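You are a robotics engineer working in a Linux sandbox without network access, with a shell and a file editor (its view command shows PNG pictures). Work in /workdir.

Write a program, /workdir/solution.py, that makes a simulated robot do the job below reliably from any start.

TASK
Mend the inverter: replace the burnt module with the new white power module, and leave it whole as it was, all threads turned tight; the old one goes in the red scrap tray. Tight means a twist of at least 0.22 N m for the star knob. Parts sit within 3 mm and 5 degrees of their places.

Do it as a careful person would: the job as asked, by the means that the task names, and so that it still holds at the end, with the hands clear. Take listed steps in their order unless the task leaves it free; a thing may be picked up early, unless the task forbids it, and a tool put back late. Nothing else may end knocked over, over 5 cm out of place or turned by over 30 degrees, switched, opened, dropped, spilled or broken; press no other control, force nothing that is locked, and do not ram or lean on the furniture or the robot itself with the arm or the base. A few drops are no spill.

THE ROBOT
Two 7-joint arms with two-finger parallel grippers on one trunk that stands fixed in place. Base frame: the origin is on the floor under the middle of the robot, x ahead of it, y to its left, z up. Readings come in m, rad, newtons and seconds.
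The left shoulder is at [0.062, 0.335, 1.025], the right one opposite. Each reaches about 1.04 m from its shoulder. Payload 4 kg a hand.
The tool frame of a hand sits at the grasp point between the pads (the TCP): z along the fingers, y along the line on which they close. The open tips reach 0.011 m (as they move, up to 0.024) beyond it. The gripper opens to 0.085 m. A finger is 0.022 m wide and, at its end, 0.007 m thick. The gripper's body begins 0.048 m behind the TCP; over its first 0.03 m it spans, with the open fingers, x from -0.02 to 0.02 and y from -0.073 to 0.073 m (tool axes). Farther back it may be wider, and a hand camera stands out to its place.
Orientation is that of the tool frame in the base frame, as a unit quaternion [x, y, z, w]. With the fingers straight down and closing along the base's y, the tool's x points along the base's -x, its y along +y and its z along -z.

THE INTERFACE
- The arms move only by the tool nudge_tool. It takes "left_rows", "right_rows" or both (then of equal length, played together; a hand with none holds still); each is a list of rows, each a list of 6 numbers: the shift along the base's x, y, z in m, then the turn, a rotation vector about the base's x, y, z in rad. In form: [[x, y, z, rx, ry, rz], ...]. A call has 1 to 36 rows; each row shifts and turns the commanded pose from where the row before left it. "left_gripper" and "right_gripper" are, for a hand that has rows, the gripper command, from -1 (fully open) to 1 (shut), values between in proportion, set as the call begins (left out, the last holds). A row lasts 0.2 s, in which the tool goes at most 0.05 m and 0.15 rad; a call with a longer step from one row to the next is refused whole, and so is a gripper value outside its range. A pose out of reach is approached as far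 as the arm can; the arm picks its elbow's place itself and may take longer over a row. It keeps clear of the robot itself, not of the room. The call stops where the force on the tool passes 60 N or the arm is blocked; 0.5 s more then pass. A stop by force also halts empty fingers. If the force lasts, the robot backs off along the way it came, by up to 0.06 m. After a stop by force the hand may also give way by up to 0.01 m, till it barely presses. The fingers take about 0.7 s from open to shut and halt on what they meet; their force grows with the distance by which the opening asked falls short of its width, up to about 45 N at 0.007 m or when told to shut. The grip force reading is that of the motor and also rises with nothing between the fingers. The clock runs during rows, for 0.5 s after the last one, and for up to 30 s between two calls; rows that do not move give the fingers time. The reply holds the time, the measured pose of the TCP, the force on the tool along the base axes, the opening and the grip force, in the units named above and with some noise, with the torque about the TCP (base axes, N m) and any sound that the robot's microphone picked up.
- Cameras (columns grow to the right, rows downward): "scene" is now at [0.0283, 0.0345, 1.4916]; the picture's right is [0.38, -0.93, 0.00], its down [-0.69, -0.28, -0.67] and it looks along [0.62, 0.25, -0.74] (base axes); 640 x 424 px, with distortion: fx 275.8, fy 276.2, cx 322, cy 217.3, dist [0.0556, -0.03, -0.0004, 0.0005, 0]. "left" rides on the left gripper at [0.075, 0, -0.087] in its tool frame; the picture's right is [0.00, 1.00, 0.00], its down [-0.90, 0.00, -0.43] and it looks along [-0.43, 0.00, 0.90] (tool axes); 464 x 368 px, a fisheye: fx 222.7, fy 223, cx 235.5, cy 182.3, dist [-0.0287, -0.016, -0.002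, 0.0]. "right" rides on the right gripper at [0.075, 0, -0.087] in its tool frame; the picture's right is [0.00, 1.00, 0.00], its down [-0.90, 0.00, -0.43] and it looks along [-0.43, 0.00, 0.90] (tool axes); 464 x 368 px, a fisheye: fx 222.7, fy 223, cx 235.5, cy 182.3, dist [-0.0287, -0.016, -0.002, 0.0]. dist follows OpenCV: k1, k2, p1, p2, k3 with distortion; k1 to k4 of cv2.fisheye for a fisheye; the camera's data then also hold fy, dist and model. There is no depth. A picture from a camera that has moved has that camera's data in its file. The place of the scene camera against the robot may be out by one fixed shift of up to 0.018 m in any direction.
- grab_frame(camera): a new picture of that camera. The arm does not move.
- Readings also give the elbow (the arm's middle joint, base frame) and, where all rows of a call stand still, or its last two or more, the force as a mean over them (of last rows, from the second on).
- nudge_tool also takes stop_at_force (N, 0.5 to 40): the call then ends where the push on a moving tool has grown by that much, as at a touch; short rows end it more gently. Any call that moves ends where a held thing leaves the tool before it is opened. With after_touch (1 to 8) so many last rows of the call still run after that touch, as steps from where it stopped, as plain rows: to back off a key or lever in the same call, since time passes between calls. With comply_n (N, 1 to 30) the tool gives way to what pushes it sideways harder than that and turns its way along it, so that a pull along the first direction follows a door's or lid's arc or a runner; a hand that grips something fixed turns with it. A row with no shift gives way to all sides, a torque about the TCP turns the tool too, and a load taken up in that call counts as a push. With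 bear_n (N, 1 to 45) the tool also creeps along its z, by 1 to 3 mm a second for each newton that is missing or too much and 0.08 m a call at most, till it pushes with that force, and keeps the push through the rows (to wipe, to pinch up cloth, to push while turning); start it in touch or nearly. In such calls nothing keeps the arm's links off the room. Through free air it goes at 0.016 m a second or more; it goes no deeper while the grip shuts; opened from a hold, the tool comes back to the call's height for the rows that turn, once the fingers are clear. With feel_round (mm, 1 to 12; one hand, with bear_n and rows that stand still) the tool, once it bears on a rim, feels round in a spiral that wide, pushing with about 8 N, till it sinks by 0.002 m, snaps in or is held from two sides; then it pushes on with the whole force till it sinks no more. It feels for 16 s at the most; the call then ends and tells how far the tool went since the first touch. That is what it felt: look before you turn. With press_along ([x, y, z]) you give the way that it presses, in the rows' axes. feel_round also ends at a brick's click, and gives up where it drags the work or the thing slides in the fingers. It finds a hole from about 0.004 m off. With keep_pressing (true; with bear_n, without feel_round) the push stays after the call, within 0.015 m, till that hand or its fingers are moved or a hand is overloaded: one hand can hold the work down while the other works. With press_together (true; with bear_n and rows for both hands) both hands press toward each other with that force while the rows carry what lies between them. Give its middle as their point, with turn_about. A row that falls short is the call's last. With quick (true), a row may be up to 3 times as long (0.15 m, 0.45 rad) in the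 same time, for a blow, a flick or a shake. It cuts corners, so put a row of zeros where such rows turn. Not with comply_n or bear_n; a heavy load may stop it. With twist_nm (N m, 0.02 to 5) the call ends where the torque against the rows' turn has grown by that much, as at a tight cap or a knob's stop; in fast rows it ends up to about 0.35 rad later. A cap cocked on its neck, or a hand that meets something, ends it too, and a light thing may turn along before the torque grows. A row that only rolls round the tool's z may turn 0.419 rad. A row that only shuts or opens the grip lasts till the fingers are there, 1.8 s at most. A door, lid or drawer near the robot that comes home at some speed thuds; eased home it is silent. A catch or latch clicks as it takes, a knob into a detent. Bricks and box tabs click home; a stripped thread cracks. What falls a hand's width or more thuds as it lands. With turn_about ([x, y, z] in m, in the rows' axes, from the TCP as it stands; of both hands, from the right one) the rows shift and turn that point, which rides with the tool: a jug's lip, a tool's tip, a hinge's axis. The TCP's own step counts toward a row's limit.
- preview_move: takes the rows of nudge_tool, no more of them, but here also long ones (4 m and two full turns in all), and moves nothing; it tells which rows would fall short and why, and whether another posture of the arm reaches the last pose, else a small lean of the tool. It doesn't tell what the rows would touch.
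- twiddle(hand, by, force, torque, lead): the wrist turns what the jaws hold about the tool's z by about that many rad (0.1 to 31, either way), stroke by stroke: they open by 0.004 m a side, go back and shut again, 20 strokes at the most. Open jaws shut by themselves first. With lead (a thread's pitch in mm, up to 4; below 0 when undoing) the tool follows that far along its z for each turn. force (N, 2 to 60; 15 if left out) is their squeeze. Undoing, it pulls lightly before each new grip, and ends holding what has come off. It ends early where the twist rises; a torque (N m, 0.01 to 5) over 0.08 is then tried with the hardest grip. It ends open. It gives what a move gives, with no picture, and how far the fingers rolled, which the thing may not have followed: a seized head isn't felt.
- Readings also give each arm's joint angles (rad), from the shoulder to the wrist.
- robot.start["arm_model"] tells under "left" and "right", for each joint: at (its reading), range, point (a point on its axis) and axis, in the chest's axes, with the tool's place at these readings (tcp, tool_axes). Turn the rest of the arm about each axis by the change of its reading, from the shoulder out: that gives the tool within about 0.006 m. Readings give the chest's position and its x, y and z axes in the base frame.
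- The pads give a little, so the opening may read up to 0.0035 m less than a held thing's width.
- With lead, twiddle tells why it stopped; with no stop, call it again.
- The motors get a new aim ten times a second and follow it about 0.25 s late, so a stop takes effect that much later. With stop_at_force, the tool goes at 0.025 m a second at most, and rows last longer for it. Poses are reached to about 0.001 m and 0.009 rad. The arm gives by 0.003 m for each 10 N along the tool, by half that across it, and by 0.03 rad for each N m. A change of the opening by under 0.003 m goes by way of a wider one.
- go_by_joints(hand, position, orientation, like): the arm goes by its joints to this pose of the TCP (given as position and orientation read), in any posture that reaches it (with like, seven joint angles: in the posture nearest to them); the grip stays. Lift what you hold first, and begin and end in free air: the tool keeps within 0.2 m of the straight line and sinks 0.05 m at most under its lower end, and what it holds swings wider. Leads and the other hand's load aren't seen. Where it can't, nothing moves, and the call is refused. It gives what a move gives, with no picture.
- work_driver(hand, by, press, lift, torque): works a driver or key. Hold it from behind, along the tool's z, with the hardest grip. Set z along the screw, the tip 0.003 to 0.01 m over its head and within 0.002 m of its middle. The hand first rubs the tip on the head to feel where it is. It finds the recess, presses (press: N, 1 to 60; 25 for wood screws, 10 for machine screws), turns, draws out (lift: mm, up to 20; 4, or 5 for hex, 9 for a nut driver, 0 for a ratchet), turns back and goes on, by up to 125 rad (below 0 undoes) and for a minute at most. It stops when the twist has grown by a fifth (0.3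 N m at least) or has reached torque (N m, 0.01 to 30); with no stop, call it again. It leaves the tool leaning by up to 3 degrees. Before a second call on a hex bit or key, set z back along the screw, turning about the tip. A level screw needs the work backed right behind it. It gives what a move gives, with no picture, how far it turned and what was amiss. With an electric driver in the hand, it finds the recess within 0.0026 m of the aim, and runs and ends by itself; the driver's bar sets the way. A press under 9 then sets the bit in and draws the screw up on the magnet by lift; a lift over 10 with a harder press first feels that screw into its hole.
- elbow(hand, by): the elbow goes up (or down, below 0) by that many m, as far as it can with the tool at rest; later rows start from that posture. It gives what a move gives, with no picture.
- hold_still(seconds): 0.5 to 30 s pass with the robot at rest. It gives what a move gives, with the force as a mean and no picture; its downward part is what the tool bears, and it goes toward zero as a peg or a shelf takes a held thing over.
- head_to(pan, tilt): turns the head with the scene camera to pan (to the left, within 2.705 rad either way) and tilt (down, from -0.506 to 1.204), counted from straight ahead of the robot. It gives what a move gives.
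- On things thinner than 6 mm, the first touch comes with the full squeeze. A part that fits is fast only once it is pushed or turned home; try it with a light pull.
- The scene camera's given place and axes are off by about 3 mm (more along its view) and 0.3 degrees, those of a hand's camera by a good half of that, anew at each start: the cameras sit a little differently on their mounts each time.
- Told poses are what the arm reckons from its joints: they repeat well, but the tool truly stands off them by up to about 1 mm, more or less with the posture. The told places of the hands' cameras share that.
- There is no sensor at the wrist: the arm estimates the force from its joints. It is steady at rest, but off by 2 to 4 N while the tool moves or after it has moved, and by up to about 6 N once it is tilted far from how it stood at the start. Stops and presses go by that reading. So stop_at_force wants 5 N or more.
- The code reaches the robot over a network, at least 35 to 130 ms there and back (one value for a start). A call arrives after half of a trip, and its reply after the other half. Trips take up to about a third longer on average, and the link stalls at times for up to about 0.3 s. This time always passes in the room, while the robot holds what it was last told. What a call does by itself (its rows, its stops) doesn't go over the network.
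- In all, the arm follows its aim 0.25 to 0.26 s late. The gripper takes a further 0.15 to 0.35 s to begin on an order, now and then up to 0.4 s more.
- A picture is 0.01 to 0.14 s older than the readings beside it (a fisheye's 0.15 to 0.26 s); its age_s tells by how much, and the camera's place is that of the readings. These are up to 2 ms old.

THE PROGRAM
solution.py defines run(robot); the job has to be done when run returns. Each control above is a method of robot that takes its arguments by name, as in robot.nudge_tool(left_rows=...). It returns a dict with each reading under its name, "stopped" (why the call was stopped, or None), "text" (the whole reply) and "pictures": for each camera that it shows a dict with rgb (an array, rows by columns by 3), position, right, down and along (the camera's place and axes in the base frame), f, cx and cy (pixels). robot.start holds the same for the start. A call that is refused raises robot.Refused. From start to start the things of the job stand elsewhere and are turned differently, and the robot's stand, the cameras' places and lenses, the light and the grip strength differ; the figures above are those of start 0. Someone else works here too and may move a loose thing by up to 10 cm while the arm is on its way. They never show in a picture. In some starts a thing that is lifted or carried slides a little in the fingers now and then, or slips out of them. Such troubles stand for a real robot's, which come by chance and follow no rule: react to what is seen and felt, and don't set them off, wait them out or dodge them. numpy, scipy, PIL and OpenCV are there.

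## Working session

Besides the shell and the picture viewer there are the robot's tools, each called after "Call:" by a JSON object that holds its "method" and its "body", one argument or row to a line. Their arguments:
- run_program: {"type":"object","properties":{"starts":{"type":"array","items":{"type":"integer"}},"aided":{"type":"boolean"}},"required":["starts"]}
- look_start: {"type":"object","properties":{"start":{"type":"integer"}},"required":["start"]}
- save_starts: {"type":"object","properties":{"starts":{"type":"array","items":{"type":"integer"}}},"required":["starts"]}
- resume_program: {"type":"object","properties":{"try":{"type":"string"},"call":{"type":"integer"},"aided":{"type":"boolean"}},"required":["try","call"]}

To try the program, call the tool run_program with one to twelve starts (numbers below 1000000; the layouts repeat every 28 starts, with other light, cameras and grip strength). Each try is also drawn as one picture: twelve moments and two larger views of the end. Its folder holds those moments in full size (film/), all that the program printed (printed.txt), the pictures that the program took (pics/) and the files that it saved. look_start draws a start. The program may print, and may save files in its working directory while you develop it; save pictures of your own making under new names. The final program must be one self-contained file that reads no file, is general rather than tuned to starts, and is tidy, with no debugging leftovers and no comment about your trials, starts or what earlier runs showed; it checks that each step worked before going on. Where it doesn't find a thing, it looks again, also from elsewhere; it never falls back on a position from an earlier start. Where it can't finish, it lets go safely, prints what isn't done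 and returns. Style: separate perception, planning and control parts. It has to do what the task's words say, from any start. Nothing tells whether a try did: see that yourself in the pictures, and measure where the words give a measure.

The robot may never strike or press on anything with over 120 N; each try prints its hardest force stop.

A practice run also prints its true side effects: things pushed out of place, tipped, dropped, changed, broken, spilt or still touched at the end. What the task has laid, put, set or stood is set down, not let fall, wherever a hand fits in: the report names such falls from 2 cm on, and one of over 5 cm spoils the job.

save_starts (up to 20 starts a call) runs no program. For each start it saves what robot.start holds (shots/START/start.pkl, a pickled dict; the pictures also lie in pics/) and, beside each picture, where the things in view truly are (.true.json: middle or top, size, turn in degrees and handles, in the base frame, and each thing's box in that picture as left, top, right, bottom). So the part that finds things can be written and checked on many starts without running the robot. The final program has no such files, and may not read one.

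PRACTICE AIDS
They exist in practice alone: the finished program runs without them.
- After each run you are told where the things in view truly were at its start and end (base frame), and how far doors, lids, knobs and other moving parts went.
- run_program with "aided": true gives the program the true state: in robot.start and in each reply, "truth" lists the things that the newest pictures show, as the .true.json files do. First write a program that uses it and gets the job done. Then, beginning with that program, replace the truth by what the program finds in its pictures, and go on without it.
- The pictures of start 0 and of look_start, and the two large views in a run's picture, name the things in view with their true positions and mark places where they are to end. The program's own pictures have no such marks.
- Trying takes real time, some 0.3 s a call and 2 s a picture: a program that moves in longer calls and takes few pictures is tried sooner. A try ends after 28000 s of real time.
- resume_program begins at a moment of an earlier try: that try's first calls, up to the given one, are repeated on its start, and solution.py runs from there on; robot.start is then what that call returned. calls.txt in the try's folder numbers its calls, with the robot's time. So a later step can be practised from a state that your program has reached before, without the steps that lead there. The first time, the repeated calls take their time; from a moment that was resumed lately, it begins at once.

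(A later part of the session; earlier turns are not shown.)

Call:
{"method": "run_program", "body": {
  "starts": [4,6,8,10,12,13,14,15,16,17,11,26],
  "aided": true
}}

```text
start 4: the program crashed; ended at 727 s after 177 calls; force stops 0; side effects: hb sink was pushed out of place; hb knob is still touched; picture: runs/017_start4/film.png
truly, at the start (base frame, m): white power module middle [0.665, 0.371, 0.795], turned -90.0 degrees; white power module middle [0.547, 0.184, 0.752], turned -146.0 degrees; blue clamp bar middle [0.665, 0.335, 0.81], turned -90.0 degrees; orange finger guard middle [0.665, 0.335, 0.816], turned -90.0 degrees; burnt module middle [0.665, 0.299, 0.795], turned -90.0 degrees; red scrap tray top [0.707, 0.159, 0.744], turned 100.0 degrees; finned heat sink middle [0.665, 0.335, 0.783], turned -90.0 degrees
truly, at the end (base frame, m): white power module middle [0.649, 0.312, 0.844], turned -64.0 degrees; white power module middle [0.681, 0.247, 0.843], turned -64.0 degrees; blue clamp bar middle [0.666, 0.28, 0.858], turned -64.0 degrees; star knob middle [0.665, 0.279, 0.874], turned 30.0 degrees; orange finger guard middle [0.571, 0.56, 0.772], turned -90.0 degrees; burnt module middle [0.709, 0.157, 0.756], turned -81.0 degrees; red scrap tray top [0.708, 0.159, 0.744], turned 100.0 degrees; finned heat sink middle [0.665, 0.279, 0.831], turned -64.0 degrees; red scrap tray middle [0.708, 0.159, 0.751], turned 100.0 degrees; leaflet middle [0.912, 0.409, 0.873], turned -83.0 degrees; grey caddy middle [0.651, -0.025, 0.753], turned -90.0 degrees; yellow cloth middle [0.868, -0.003, 0.761], its own corners [[0.853, 0.016, 0.741], [0.877, -0.101, 0.742], [0.818, 0.025, 0.768], [0.836, 0.089, 0.741]], 20%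 lying open
fit knob: it did not run down its thread; trying again
Traceback (most recent call last):
  File "solution.py", line 1302, in run
    try: _run(_Rob(robot))
         ~~~~^^^^^^^^^^^^^
  File "solution.py", line 1236, in run
    repair.do(steps[0])
    ~~~~~~~~~^^^^^^^^^^
  File "solution.py", line 1291, in g
    r = f(s, *a, **k)
  File "solution.py", line 1204, in do
    return step()
  File "solution.py", line 1174, in fit_knob
    if not self.fit_in(pose((STUD_TOP - 0.0045) * Z), 0.0045, turns=6):
           ~~~~~~~~~~~^^^^^^^^^^^^^^^^^^^^^^^^^^^^^^^^^^^^^^^^^^^^^^^^
  File "solution.py", line 1291, in g
    r = f(s, *a, **k)
  File "solution.py", line 1059, in fit_in
    self.allow_for_slide(self.locate_sink())
                         ~~~~~~~~~~~~~~~~^^
  File "solution.py", line 967, in locate_sink
    return self.locate(SINK_NAME, viewpoint)
           ~~~~~~~~~~~^^^^^^^^^^^^^^^^^^^^^^
  File "solution.py", line 956, in locate
    self.scene.put(found or self.hunt(known))
                            ~~~~~~~~~^^^^^^^
  File "solution.py", line 1291, in g
    r = f(s, *a, **k)
  File "solution.py", line 927, in hunt
    around = [thing.frame[:3, 3], *[scene.sink.frame[:3, 3] + shift for shift in (-0.12 * X, -0.2 * Y, 0.2 * Y)]]
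                                    ^^^^^^^^^^
  File "solution.py", line 536, in sink
    return self.things[SINK_NAME]
           ~~~~~~~~~~~^^^^^^^^^^^
KeyError: 'heat sink'

start 6: the program crashed; ended at 731 s after 185 calls; force stops 0; side effects: hb sink was pushed out of place; hb knob is still touched; picture: runs/017_start6/film.png
truly, at the start (base frame, m): white power module middle [0.665, 0.371, 0.795], turned -90.0 degrees; white power module middle [0.55, 0.136, 0.752], turned 164.0 degrees; blue clamp bar middle [0.665, 0.335, 0.81], turned -90.0 degrees; orange finger guard middle [0.665, 0.335, 0.816], turned -90.0 degrees; burnt module middle [0.665, 0.299, 0.795], turned -90.0 degrees; red scrap tray top [0.72, 0.157, 0.744], turned -90.0 degrees; grey caddy middle [0.651, -0.025, 0.753], turned -90.0 degrees
truly, at the end (base frame, m): white power module middle [0.65, 0.312, 0.843], turned -64.0 degrees; white power module middle [0.683, 0.247, 0.843], turned -64.0 degrees; blue clamp bar middle [0.666, 0.28, 0.858], turned -64.0 degrees; star knob middle [0.666, 0.279, 0.874], turned -30.0 degrees; orange finger guard middle [0.666, 0.58, 0.772], turned -90.0 degrees; burnt module middle [0.721, 0.155, 0.756], turned -90.0 degrees; red scrap tray top [0.72, 0.157, 0.744], turned -90.0 degrees; finned heat sink middle [0.666, 0.279, 0.831], turned -64.0 degrees; red scrap tray middle [0.72, 0.157, 0.751], turned -90.0 degrees; leaflet middle [0.951, 0.342, 0.873], turned -87.0 degrees; grey caddy middle [0.651, -0.025, 0.753], turned -90.0 degrees; yellow cloth middle [0.868, -0.003, 0.761], its own corners [[0.853, 0.016, 0.741], [0.877, -0.101, 0.742], [0.818, 0.025, 0.768], [0.836, 0.089, 0.741]], 20% lying open
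fit knob: the fingers did not close on it; trying again
fit knob: it did not run down its thread; trying again
Traceback (most recent call last):
  File "solution.py", line 1302, in run
    try: _run(_Rob(robot))
         ~~~~^^^^^^^^^^^^^
  File "solution.py", line 1236, in run
    repair.do(steps[0])
    ~~~~~~~~~^^^^^^^^^^
  File "solution.py", line 1291, in g
    r = f(s, *a, **k)
  File "solution.py", line 1204, in do
    return step()
  File "solution.py", line 1174, in fit_knob
    if not self.fit_in(pose((STUD_TOP - 0.0045) * Z), 0.0045, turns=6):
           ~~~~~~~~~~~^^^^^^^^^^^^^^^^^^^^^^^^^^^^^^^^^^^^^^^^^^^^^^^^
  File "solution.py", line 1291, in g
    r = f(s, *a, **k)
  File "solution.py", line 1059, in fit_in
    self.allow_for_slide(self.locate_sink())
                         ~~~~~~~~~~~~~~~~^^
  File "solution.py", line 967, in locate_sink
    return self.locate(SINK_NAME, viewpoint)
           ~~~~~~~~~~~^^^^^^^^^^^^^^^^^^^^^^
  File "solution.py", line 956, in locate
    self.scene.put(found or self.hunt(known))
                            ~~~~~~~~~^^^^^^^
  File "solution.py", line 1291, in g
    r = f(s, *a, **k)
  File "solution.py", line 927, in hunt
    around = [thing.frame[:3, 3], *[scene.sink.frame[:3, 3] + shift for shift in (-0.12 * X, -0.2 * Y, 0.2 * Y)]]
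                                    ^^^^^^^^^^
  File "solution.py", line 536, in sink
    return self.things[SINK_NAME]
           ~~~~~~~~~~~^^^^^^^^^^^
KeyError: 'heat sink'

start 8: the program ran to its end; ended at 781 s after 214 calls; force stops 0; side effects: none; picture: runs/017_start8/film.png
truly, at the start (base frame, m): white power module middle [0.665, 0.321, 0.795], turned -90.0 degrees; white power module middle [0.537, 0.192, 0.752], turned 61.0 degrees; blue clamp bar middle [0.665, 0.285, 0.81], turned -90.0 degrees; orange finger guard middle [0.665, 0.285, 0.816], turned -90.0 degrees; burnt module middle [0.665, 0.249, 0.795], turned -90.0 degrees; red scrap tray top [0.72, 0.107, 0.744], turned -90.0 degrees; finned heat sink middle [0.665, 0.285, 0.783], turned -90.0 degrees
truly, at the end (base frame, m): white power module middle [0.665, 0.321, 0.795], turned -90.0 degrees; white power module middle [0.665, 0.248, 0.795], turned 90.0 degrees; blue clamp bar middle [0.666, 0.284, 0.81], turned -90.0 degrees; star knob middle [0.665, 0.285, 0.826], turned -6.0 degrees; orange finger guard middle [0.666, 0.529, 0.772], turned -90.0 degrees; burnt module middle [0.723, 0.106, 0.756], turned -90.0 degrees; red scrap tray top [0.722, 0.107, 0.744], turned -90.0 degrees; finned heat sink middle [0.665, 0.285, 0.783], turned -90.0 degrees; red scrap tray middle [0.722, 0.107, 0.751], turned -90.0 degrees; leaflet middle [0.919, 0.289, 0.873], turned -85.0 degrees; grey caddy middle [0.651, -0.075, 0.753], turned -90.0 degrees; yellow cloth middle [0.868, -0.053, 0.761], its own corners [[0.853, -0.034, 0.741], [0.877, -0.151, 0.742], [0.818, -0.025, 0.768], [0.836, 0.039, 0.741]], 20% lying open
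tighten knob: it is not tight yet; trying again
tighten knob: it is not tight yet; trying again
tighten knob: it is not tight yet; trying again
tighten knob: it is not tight yet; trying again
tighten knob: it is not tight yet; trying again
Stopped: it went wrong too often. Not done: tighten knob, fit guard

start 10: the program ran to its end; ended at 134 s after 79 calls; force stops 0; side effects: none; picture: runs/017_start10/film.png
truly, at the start (base frame, m): white power module middle [0.665, 0.371, 0.795], turned -90.0 degrees; white power module middle [0.53, 0.252, 0.752], turned -98.0 degrees; blue clamp bar middle [0.665, 0.335, 0.81], turned -90.0 degrees; orange finger guard middle [0.665, 0.335, 0.816], turned -90.0 degrees; burnt module middle [0.665, 0.299, 0.795], turned -90.0 degrees; red scrap tray top [0.72, 0.157, 0.744], turned -90.0 degrees; finned heat sink middle [0.665, 0.335, 0.783], turned -90.0 degrees; grey caddy middle [0.651, -0.025, 0.753], turned -90.0 degrees
truly, at the end (base frame, m): white power module middle [0.665, 0.371, 0.795], turned -90.0 degrees; white power module middle [0.53, 0.252, 0.752], turned -98.0 degrees; blue clamp bar middle [0.665, 0.335, 0.81], turned -90.0 degrees; star knob middle [0.665, 0.335, 0.826], turned -90.0 degrees; orange finger guard middle [0.665, 0.579, 0.772], turned -90.0 degrees; burnt module middle [0.665, 0.299, 0.795], turned -90.0 degrees; red scrap tray top [0.72, 0.157, 0.744], turned -90.0 degrees; finned heat sink middle [0.665, 0.335, 0.783], turned -90.0 degrees; leaflet middle [0.934, 0.332, 0.873], turned -84.0 degrees; red scrap tray middle [0.72, 0.157, 0.751], turned -90.0 degrees
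Stopped: there is no room on the bench for the guard. Not done: take off guard, take off knob, take off bar, find burnt module, scrap burnt module, fit new module, fit bar, fit knob, tighten knob, fit guard

start 12: the program ran to its end; ended at 796 s after 216 calls; force stops 0; side effects: none; picture: runs/017_start12/film.png
truly, at the start (base frame, m): white power module middle [0.665, 0.371, 0.795], turned -90.0 degrees; white power module middle [0.603, 0.136, 0.752], turned 59.0 degrees; blue clamp bar middle [0.665, 0.335, 0.81], turned -90.0 degrees; orange finger guard middle [0.665, 0.335, 0.816], turned -90.0 degrees; burnt module middle [0.665, 0.299, 0.795], turned -90.0 degrees; red scrap tray top [0.72, 0.157, 0.744], turned -90.0 degrees; finned heat sink middle [0.665, 0.335, 0.783], turned -90.0 degrees; grey caddy middle [0.651, -0.025, 0.753], turned -90.0 degrees
truly, at the end (base frame, m): white power module middle [0.664, 0.37, 0.795], turned -91.0 degrees; white power module middle [0.664, 0.298, 0.795], turned 89.0 degrees; blue clamp bar middle [0.664, 0.334, 0.81], turned -90.0 degrees; star knob middle [0.664, 0.334, 0.826], turned -12.0 degrees; orange finger guard middle [0.566, 0.56, 0.772], turned -90.0 degrees; burnt module middle [0.722, 0.155, 0.756], turned -90.0 degrees; red scrap tray top [0.72, 0.157, 0.744], turned -90.0 degrees; finned heat sink middle [0.664, 0.334, 0.783], turned -91.0 degrees; red scrap tray middle [0.72, 0.157, 0.751], turned -90.0 degrees; leaflet middle [0.945, 0.357, 0.873], turned -89.0 degrees; grey caddy middle [0.651, -0.025, 0.753], turned -90.0 degrees; yellow cloth middle [0.868, -0.003, 0.761], its own corners [[0.853, 0.016, 0.741], [0.877, -0.101, 0.742], [0.818,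 0.025, 0.768], [0.836, 0.089, 0.741]], 20% lying open
tighten knob: it is not tight yet; trying again
tighten knob: it is not tight yet; trying again
tighten knob: it is not tight yet; trying again
tighten knob: it is not tight yet; trying again
tighten knob: it is not tight yet; trying again
Stopped: it went wrong too often. Not done: tighten knob, fit guard

start 13: the program crashed; ended at 435 s after 127 calls; force stops 0; side effects: hb clamp is still touched; picture: runs/017_start13/film.png
truly, at the start (base frame, m): white power module middle [0.665, 0.321, 0.795], turned -90.0 degrees; white power module middle [0.575, 0.136, 0.752], turned 88.0 degrees; blue clamp bar middle [0.665, 0.285, 0.81], turned -90.0 degrees; orange finger guard middle [0.665, 0.285, 0.816], turned -90.0 degrees; burnt module middle [0.665, 0.249, 0.795], turned -90.0 degrees; red scrap tray top [0.72, 0.107, 0.744], turned -90.0 degrees; finned heat sink middle [0.665, 0.285, 0.783], turned -90.0 degrees; grey caddy middle [0.651, -0.075, 0.753], turned -90.0 degrees
truly, at the end (base frame, m): white power module middle [0.665, 0.321, 0.795], turned -90.0 degrees; white power module middle [0.665, 0.249, 0.795], turned 90.0 degrees; blue clamp bar middle [0.665, 0.231, 0.878], turned -90.0 degrees; star knob middle [0.666, 0.455, 0.751], turned -3.0 degrees; orange finger guard middle [0.541, 0.315, 0.772], turned -90.0 degrees; burnt module middle [0.721, 0.106, 0.756], turned -91.0 degrees; red scrap tray top [0.72, 0.107, 0.744], turned -90.0 degrees; finned heat sink middle [0.665, 0.285, 0.783], turned -90.0 degrees; red scrap tray middle [0.72, 0.107, 0.751], turned -90.0 degrees; leaflet middle [0.902, 0.277, 0.873], turned -90.0 degrees; grey caddy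 middle [0.651, -0.075, 0.753], turned -90.0 degrees; yellow cloth middle [0.868, -0.053, 0.761], its own corners [[0.853, -0.034, 0.741], [0.877, -0.151, 0.742], [0.818, -0.025, 0.768], [0.836, 0.039, 0.741]], 20% lying open
Traceback (most recent call last):
  File "solution.py", line 1302, in run
    try: _run(_Rob(robot))
         ~~~~^^^^^^^^^^^^^
  File "solution.py", line 1236, in run
    repair.do(steps[0])
    ~~~~~~~~~^^^^^^^^^^
  File "solution.py", line 1291, in g
    r = f(s, *a, **k)
  File "solution.py", line 1204, in do
    return step()
  File "solution.py", line 1169, in fit_bar
    self.install(BAR_NAME, BAR_PLACE, STUD_TOP - BAR_PLACE[2, 3])
    ~~~~~~~~~~~~^^^^^^^^^^^^^^^^^^^^^^^^^^^^^^^^^^^^^^^^^^^^^^^^^
  File "solution.py", line 1072, in install
    if not self.fit_in(place, depth, turns):
           ~~~~~~~~~~~^^^^^^^^^^^^^^^^^^^^^
  File "solution.py", line 1291, in g
    r = f(s, *a, **k)
  File "solution.py", line 1059, in fit_in
    self.allow_for_slide(self.locate_sink())
                         ~~~~~~~~~~~~~~~~^^
  File "solution.py", line 967, in locate_sink
    return self.locate(SINK_NAME, viewpoint)
           ~~~~~~~~~~~^^^^^^^^^^^^^^^^^^^^^^
  File "solution.py", line 956, in locate
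    self.scene.put(found or self.hunt(known))
                            ~~~~~~~~~^^^^^^^
  File "solution.py", line 1291, in g
    r = f(s, *a, **k)
  File "solution.py", line 927, in hunt
    around = [thing.frame[:3, 3], *[scene.sink.frame[:3, 3] + shift for shift in (-0.12 * X, -0.2 * Y, 0.2 * Y)]]
                                    ^^^^^^^^^^
  File "solution.py", line 536, in sink
    return self.things[SINK_NAME]
           ~~~~~~~~~~~^^^^^^^^^^^
KeyError: 'heat sink'

start 14: the program ran to its end; ended at 801 s after 232 calls; force stops 0; side effects: none; picture: runs/017_start14/film.png
truly, at the start (base frame, m): white power module middle [0.665, 0.321, 0.795], turned -90.0 degrees; white power module middle [0.527, 0.267, 0.752], turned -26.0 degrees; blue clamp bar middle [0.665, 0.285, 0.81], turned -90.0 degrees; orange finger guard middle [0.665, 0.285, 0.816], turned -90.0 degrees; burnt module middle [0.665, 0.249, 0.795], turned -90.0 degrees; red scrap tray top [0.668, 0.094, 0.744], turned -179.0 degrees; grey caddy middle [0.651, -0.075, 0.753], turned -90.0 degrees; tone generator cord middle [0.52, 0.891, 0.779]; red scrap tray middle [0.668, 0.094, 0.751], turned -179.0 degrees; finned heat sink middle [0.665, 0.285, 0.783], turned -90.0 degrees
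truly, at the end (base frame, m): white power module middle [0.665, 0.32, 0.795], turned -90.0 degrees; white power module middle [0.665, 0.248, 0.795], turned 90.0 degrees; blue clamp bar middle [0.665, 0.285, 0.81], turned -90.0 degrees; star knob middle [0.665, 0.285, 0.826], turned -3.0 degrees; orange finger guard middle [0.655, 0.529, 0.772], turned -90.0 degrees; burnt module middle [0.667, 0.093, 0.756], turned -89.0 degrees; red scrap tray top [0.668, 0.094, 0.744], turned -179.0 degrees; finned heat sink middle [0.665, 0.285, 0.783], turned -90.0 degrees; leaflet middle [0.873, 0.38, 0.873], turned -79.0 degrees; red scrap tray middle [0.668, 0.094, 0.751], turned -179.0 degrees; grey caddy middle [0.651, -0.075, 0.753], turned -90.0 degrees; yellow cloth middle [0.868, -0.053, 0.761], its own corners [[0.853, -0.034, 0.741], [0.877, -0.151, 0.742], [0.818, -0.025, 0.768], [0.836, 0.039, 0.741]], 20% lying open
tighten knob: it is not tight yet; trying again
tighten knob: it is not tight yet; trying again
tighten knob: it is not tight yet; trying again
tighten knob: it is not tight yet; trying again
tighten knob: it is not tight yet; trying again
Stopped: it went wrong too often. Not done: tighten knob, fit guard

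start 15: the program crashed; ended at 689 s after 171 calls; force stops 0; side effects: hb sink was pushed out of place; hb knob is still touched; picture: runs/017_start15/film.png
truly, at the start (base frame, m): white power module middle [0.665, 0.371, 0.795], turned -90.0 degrees; white power module middle [0.546, 0.185, 0.752], turned -179.0 degrees; blue clamp bar middle [0.665, 0.335, 0.81], turned -90.0 degrees; orange finger guard middle [0.665, 0.335, 0.816], turned -90.0 degrees; burnt module middle [0.665, 0.299, 0.795], turned -90.0 degrees; red scrap tray top [0.72, 0.157, 0.744], turned -90.0 degrees; finned heat sink middle [0.665, 0.335, 0.783], turned -90.0 degrees
truly, at the end (base frame, m): white power module middle [0.648, 0.311, 0.842], turned -61.0 degrees; white power module middle [0.683, 0.248, 0.842], turned -61.0 degrees; blue clamp bar middle [0.666, 0.28, 0.857], turned -61.0 degrees; star knob middle [0.665, 0.279, 0.873], turned 31.0 degrees; orange finger guard middle [0.571, 0.56, 0.772], turned -90.0 degrees; burnt module middle [0.725, 0.154, 0.756], turned -89.0 degrees; red scrap tray top [0.724, 0.157, 0.744], turned -90.0 degrees; finned heat sink middle [0.665, 0.279, 0.83], turned -61.0 degrees; red scrap tray middle [0.724, 0.157, 0.751], turned -90.0 degrees; leaflet middle [0.928, 0.394, 0.873], turned -94.0 degrees; grey caddy middle [0.651, -0.025, 0.753], turned -90.0 degrees; yellow cloth middle [0.868, -0.003, 0.761], its own corners [[0.853, 0.016, 0.741], [0.877, -0.101, 0.742], [0.818, 0.025, 0.768], [0.836, 0.089, 0.741]], 20% lying open
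fit knob: it did not run down its thread; trying again
Traceback (most recent call last):
  File "solution.py", line 1302, in run
    try: _run(_Rob(robot))
         ~~~~^^^^^^^^^^^^^
  File "solution.py", line 1236, in run
    repair.do(steps[0])
    ~~~~~~~~~^^^^^^^^^^
  File "solution.py", line 1291, in g
    r = f(s, *a, **k)
  File "solution.py", line 1204, in do
    return step()
  File "solution.py", line 1174, in fit_knob
    if not self.fit_in(pose((STUD_TOP - 0.0045) * Z), 0.0045, turns=6):
           ~~~~~~~~~~~^^^^^^^^^^^^^^^^^^^^^^^^^^^^^^^^^^^^^^^^^^^^^^^^
  File "solution.py", line 1291, in g
    r = f(s, *a, **k)
  File "solution.py", line 1059, in fit_in
    self.allow_for_slide(self.locate_sink())
                         ~~~~~~~~~~~~~~~~^^
  File "solution.py", line 967, in locate_sink
    return self.locate(SINK_NAME, viewpoint)
           ~~~~~~~~~~~^^^^^^^^^^^^^^^^^^^^^^
  File "solution.py", line 956, in locate
    self.scene.put(found or self.hunt(known))
                            ~~~~~~~~~^^^^^^^
  File "solution.py", line 1291, in g
    r = f(s, *a, **k)
  File "solution.py", line 927, in hunt
    around = [thing.frame[:3, 3], *[scene.sink.frame[:3, 3] + shift for shift in (-0.12 * X, -0.2 * Y, 0.2 * Y)]]
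                                    ^^^^^^^^^^
  File "solution.py", line 536, in sink
    return self.things[SINK_NAME]
           ~~~~~~~~~~~^^^^^^^^^^^
KeyError: 'heat sink'

start 16: the program crashed; ended at 706 s after 175 calls; force stops 0; side effects: hb sink was pushed out of place; hb knob is still touched; picture: runs/017_start16/film.png
truly, at the start (base frame, m): white power module middle [0.665, 0.371, 0.795], turned -90.0 degrees; white power module middle [0.546, 0.141, 0.752], turned 125.0 degrees; blue clamp bar middle [0.665, 0.335, 0.81], turned -90.0 degrees; orange finger guard middle [0.665, 0.335, 0.816], turned -90.0 degrees; burnt module middle [0.665, 0.299, 0.795], turned -90.0 degrees; red scrap tray top [0.691, 0.172, 0.744], turned -93.0 degrees; grey caddy middle [0.651, -0.025, 0.753], turned -90.0 degrees; finned heat sink middle [0.665, 0.335, 0.783], turned -90.0 degrees
truly, at the end (base frame, m): white power module middle [0.65, 0.311, 0.843], turned -65.0 degrees; white power module middle [0.681, 0.246, 0.844], turned 115.0 degrees; blue clamp bar middle [0.666, 0.28, 0.858], turned -65.0 degrees; star knob middle [0.666, 0.279, 0.874], turned 31.0 degrees; orange finger guard middle [0.571, 0.561, 0.772], turned -90.0 degrees; burnt module middle [0.695, 0.171, 0.756], turned -93.0 degrees; red scrap tray top [0.694, 0.172, 0.744], turned -93.0 degrees; finned heat sink middle [0.665, 0.278, 0.832], turned -65.0 degrees; red scrap tray middle [0.694, 0.172, 0.751], turned -93.0 degrees; leaflet middle [0.923, 0.32, 0.873], turned -95.0 degrees; grey caddy middle [0.651, -0.025, 0.753], turned -90.0 degrees; yellow cloth middle [0.868, -0.003, 0.761], its own corners [[0.853, 0.016, 0.741], [0.877, -0.1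, 0.742], [0.818, 0.026, 0.768], [0.836, 0.089, 0.741]], 20% lying open
fit knob: it did not run down its thread; trying again
Traceback (most recent call last):
  File "solution.py", line 1302, in run
    try: _run(_Rob(robot))
         ~~~~^^^^^^^^^^^^^
  File "solution.py", line 1236, in run
    repair.do(steps[0])
    ~~~~~~~~~^^^^^^^^^^
  File "solution.py", line 1291, in g
    r = f(s, *a, **k)
  File "solution.py", line 1204, in do
    return step()
  File "solution.py", line 1174, in fit_knob
    if not self.fit_in(pose((STUD_TOP - 0.0045) * Z), 0.0045, turns=6):
           ~~~~~~~~~~~^^^^^^^^^^^^^^^^^^^^^^^^^^^^^^^^^^^^^^^^^^^^^^^^
  File "solution.py", line 1291, in g
    r = f(s, *a, **k)
  File "solution.py", line 1059, in fit_in
    self.allow_for_slide(self.locate_sink())
                         ~~~~~~~~~~~~~~~~^^
  File "solution.py", line 967, in locate_sink
    return self.locate(SINK_NAME, viewpoint)
           ~~~~~~~~~~~^^^^^^^^^^^^^^^^^^^^^^
  File "solution.py", line 956, in locate
    self.scene.put(found or self.hunt(known))
                            ~~~~~~~~~^^^^^^^
  File "solution.py", line 1291, in g
    r = f(s, *a, **k)
  File "solution.py", line 927, in hunt
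    around = [thing.frame[:3, 3], *[scene.sink.frame[:3, 3] + shift for shift in (-0.12 * X, -0.2 * Y, 0.2 * Y)]]
                                    ^^^^^^^^^^
  File "solution.py", line 536, in sink
    return self.things[SINK_NAME]
           ~~~~~~~~~~~^^^^^^^^^^^
KeyError: 'heat sink'

start 17: the program crashed; ended at 712 s after 175 calls; force stops 0; side effects: hb sink was pushed out of place; hb knob is still touched; picture: runs/017_start17/film.png
truly, at the start (base frame, m): white power module middle [0.665, 0.371, 0.795], turned -90.0 degrees; white power module middle [0.568, 0.414, 0.752], turned 20.0 degrees; blue clamp bar middle [0.665, 0.335, 0.81], turned -90.0 degrees; orange finger guard middle [0.665, 0.335, 0.816], turned -90.0 degrees; burnt module middle [0.665, 0.299, 0.795], turned -90.0 degrees; red scrap tray top [0.72, 0.157, 0.744], turned -90.0 degrees; finned heat sink middle [0.665, 0.335, 0.783], turned -90.0 degrees; grey caddy middle [0.651, -0.025, 0.753], turned -90.0 degrees
truly, at the end (base frame, m): white power module middle [0.65, 0.312, 0.844], turned -62.0 degrees; white power module middle [0.684, 0.248, 0.844], turned 118.0 degrees; blue clamp bar middle [0.667, 0.28, 0.858], turned -62.0 degrees; star knob middle [0.667, 0.28, 0.875], turned 30.0 degrees; orange finger guard middle [0.681, 0.58, 0.772], turned -90.0 degrees; burnt module middle [0.72, 0.158, 0.756], turned -90.0 degrees; red scrap tray top [0.72, 0.157, 0.744], turned -90.0 degrees; finned heat sink middle [0.667, 0.28, 0.832], turned -62.0 degrees; red scrap tray middle [0.72, 0.157, 0.751], turned -90.0 degrees; leaflet middle [0.952, 0.323, 0.873], turned -104.0 degrees; grey caddy middle [0.651, -0.025, 0.753], turned -90.0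 degrees; yellow cloth middle [0.868, -0.003, 0.761], its own corners [[0.853, 0.016, 0.741], [0.877, -0.101, 0.742], [0.818, 0.025, 0.768], [0.836, 0.089, 0.741]], 20% lying open
fit knob: it did not run down its thread; trying again
Traceback (most recent call last):
  File "solution.py", line 1302, in run
    try: _run(_Rob(robot))
         ~~~~^^^^^^^^^^^^^
  File "solution.py", line 1236, in run
    repair.do(steps[0])
    ~~~~~~~~~^^^^^^^^^^
  File "solution.py", line 1291, in g
    r = f(s, *a, **k)
  File "solution.py", line 1204, in do
    return step()
  File "solution.py", line 1174, in fit_knob
    if not self.fit_in(pose((STUD_TOP - 0.0045) * Z), 0.0045, turns=6):
           ~~~~~~~~~~~^^^^^^^^^^^^^^^^^^^^^^^^^^^^^^^^^^^^^^^^^^^^^^^^
  File "solution.py", line 1291, in g
    r = f(s, *a, **k)
  File "solution.py", line 1059, in fit_in
    self.allow_for_slide(self.locate_sink())
                         ~~~~~~~~~~~~~~~~^^
  File "solution.py", line 967, in locate_sink
    return self.locate(SINK_NAME, viewpoint)
           ~~~~~~~~~~~^^^^^^^^^^^^^^^^^^^^^^
  File "solution.py", line 956, in locate
    self.scene.put(found or self.hunt(known))
                            ~~~~~~~~~^^^^^^^
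  File "solution.py", line 1291, in g
    r = f(s, *a, **k)
  File "solution.py", line 927, in hunt
    around = [thing.frame[:3, 3], *[scene.sink.frame[:3, 3] + shift for shift in (-0.12 * X, -0.2 * Y, 0.2 * Y)]]
                                    ^^^^^^^^^^
  File "solution.py", line 536, in sink
    return self.things[SINK_NAME]
           ~~~~~~~~~~~^^^^^^^^^^^
KeyError: 'heat sink'

start 11: the program crashed; ended at 428 s after 123 calls; force stops 0; side effects: hb clamp is still touched; picture: runs/017_start11/film.png
truly, at the start (base frame, m): white power module middle [0.665, 0.371, 0.795], turned -90.0 degrees; white power module middle [0.561, 0.311, 0.752], turned -99.0 degrees; blue clamp bar middle [0.665, 0.335, 0.81], turned -90.0 degrees; orange finger guard middle [0.665, 0.335, 0.816], turned -90.0 degrees; burnt module middle [0.665, 0.299, 0.795], turned -90.0 degrees; red scrap tray top [0.676, 0.147, 0.744], turned -105.0 degrees; finned heat sink middle [0.665, 0.335, 0.783], turned -90.0 degrees; grey caddy middle [0.651, -0.025, 0.753], turned -90.0 degrees
truly, at the end (base frame, m): white power module middle [0.665, 0.371, 0.795], turned -90.0 degrees; white power module middle [0.665, 0.299, 0.795], turned -89.0 degrees; blue clamp bar middle [0.666, 0.281, 0.878], turned -90.0 degrees; star knob middle [0.676, 0.504, 0.751], turned -1.0 degrees; orange finger guard middle [0.56, 0.555, 0.772], turned -90.0 degrees; burnt module middle [0.677, 0.147, 0.756], turned -104.0 degrees; red scrap tray top [0.677, 0.146, 0.744], turned -105.0 degrees; finned heat sink middle [0.665, 0.335, 0.783], turned -90.0 degrees; red scrap tray middle [0.677, 0.146, 0.751], turned -105.0 degrees; leaflet middle [0.934, 0.384, 0.873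], turned -77.0 degrees; grey caddy middle [0.651, -0.025, 0.753], turned -90.0 degrees; yellow cloth middle [0.868, -0.003, 0.761], its own corners [[0.853, 0.016, 0.741], [0.877, -0.101, 0.742], [0.818, 0.025, 0.768], [0.836, 0.089, 0.741]], 20% lying open
Traceback (most recent call last):
  File "solution.py", line 1302, in run
    try: _run(_Rob(robot))
         ~~~~^^^^^^^^^^^^^
  File "solution.py", line 1236, in run
    repair.do(steps[0])
    ~~~~~~~~~^^^^^^^^^^
  File "solution.py", line 1291, in g
    r = f(s, *a, **k)
  File "solution.py", line 1204, in do
    return step()
  File "solution.py", line 1169, in fit_bar
    self.install(BAR_NAME, BAR_PLACE, STUD_TOP - BAR_PLACE[2, 3])
    ~~~~~~~~~~~~^^^^^^^^^^^^^^^^^^^^^^^^^^^^^^^^^^^^^^^^^^^^^^^^^
  File "solution.py", line 1072, in install
    if not self.fit_in(place, depth, turns):
           ~~~~~~~~~~~^^^^^^^^^^^^^^^^^^^^^
  File "solution.py", line 1291, in g
    r = f(s, *a, **k)
  File "solution.py", line 1059, in fit_in
    self.allow_for_slide(self.locate_sink())
                         ~~~~~~~~~~~~~~~~^^
  File "solution.py", line 967, in locate_sink
    return self.locate(SINK_NAME, viewpoint)
           ~~~~~~~~~~~^^^^^^^^^^^^^^^^^^^^^^
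  File "solution.py", line 956, in locate
    self.scene.put(found or self.hunt(known))
                            ~~~~~~~~~^^^^^^^
  File "solution.py", line 1291, in g
    r = f(s, *a, **k)
  File "solution.py", line 927, in hunt
    around = [thing.frame[:3, 3], *[scene.sink.frame[:3, 3] + shift for shift in (-0.12 * X, -0.2 * Y, 0.2 * Y)]]
                                    ^^^^^^^^^^
  File "solution.py", line 536, in sink
    return self.things[SINK_NAME]
           ~~~~~~~~~~~^^^^^^^^^^^
KeyError: 'heat sink'

start 26: the program crashed; ended at 708 s after 171 calls; force stops 0; side effects: hb sink was pushed out of place; hb knob is still touched; picture: runs/017_start26/film.png
truly, at the start (base frame, m): white power module middle [0.665, 0.321, 0.795], turned -90.0 degrees; white power module middle [0.588, 0.106, 0.752], turned 7.0 degrees; blue clamp bar middle [0.665, 0.285, 0.81], turned -90.0 degrees; orange finger guard middle [0.665, 0.285, 0.816], turned -90.0 degrees; burnt module middle [0.665, 0.249, 0.795], turned -90.0 degrees; red scrap tray top [0.712, 0.119, 0.744], turned 74.0 degrees; grey caddy middle [0.651, -0.075, 0.753], turned -90.0 degrees; finned heat sink middle [0.665, 0.285, 0.783], turned -90.0 degrees
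truly, at the end (base frame, m): white power module middle [0.65, 0.262, 0.843], turned -64.0 degrees; white power module middle [0.682, 0.197, 0.843], turned 115.0 degrees; blue clamp bar middle [0.666, 0.23, 0.857], turned -64.0 degrees; star knob middle [0.666, 0.229, 0.874], turned 30.0 degrees; orange finger guard middle [0.561, 0.506, 0.772], turned -90.0 degrees; burnt module middle [0.714, 0.118, 0.756], turned -105.0 degrees; red scrap tray top [0.712, 0.118, 0.744], turned 74.0 degrees; finned heat sink middle [0.666, 0.229, 0.831], turned -64.0 degrees; red scrap tray middle [0.712, 0.118, 0.751], turned 74.0 degrees; leaflet middle [0.942, 0.316, 0.873], turned -107.0 degrees; grey caddy middle [0.651, -0.075, 0.753], turned -90.0 degrees; yellow cloth middle [0.868, -0.053, 0.761], its own corners [[0.853, -0.034, 0.741], [0.877, -0.151, 0.742], [0.818, -0.025, 0.768], [0.836, 0.039, 0.741]], 20% lying open
fit knob: it did not run down its thread; trying again
Traceback (most recent call last):
  File "solution.py", line 1302, in run
    try: _run(_Rob(robot))
         ~~~~^^^^^^^^^^^^^
  File "solution.py", line 1236, in run
    repair.do(steps[0])
    ~~~~~~~~~^^^^^^^^^^
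  File "solution.py", line 1291, in g
    r = f(s, *a, **k)
  File "solution.py", line 1204, in do
    return step()
  File "solution.py", line 1174, in fit_knob
    if not self.fit_in(pose((STUD_TOP - 0.0045) * Z), 0.0045, turns=6):
           ~~~~~~~~~~~^^^^^^^^^^^^^^^^^^^^^^^^^^^^^^^^^^^^^^^^^^^^^^^^
  File "solution.py", line 1291, in g
    r = f(s, *a, **k)
  File "solution.py", line 1059, in fit_in
    self.allow_for_slide(self.locate_sink())
                         ~~~~~~~~~~~~~~~~^^
  File "solution.py", line 967, in locate_sink
    return self.locate(SINK_NAME, viewpoint)
           ~~~~~~~~~~~^^^^^^^^^^^^^^^^^^^^^^
  File "solution.py", line 956, in locate
    self.scene.put(found or self.hunt(known))
                            ~~~~~~~~~^^^^^^^
  File "solution.py", line 1291, in g
    r = f(s, *a, **k)
  File "solution.py", line 927, in hunt
    around = [thing.frame[:3, 3], *[scene.sink.frame[:3, 3] + shift for shift in (-0.12 * X, -0.2 * Y, 0.2 * Y)]]
                                    ^^^^^^^^^^
  File "solution.py", line 536, in sink
    return self.things[SINK_NAME]
           ~~~~~~~~~~~^^^^^^^^^^^
KeyError: 'heat sink'
```

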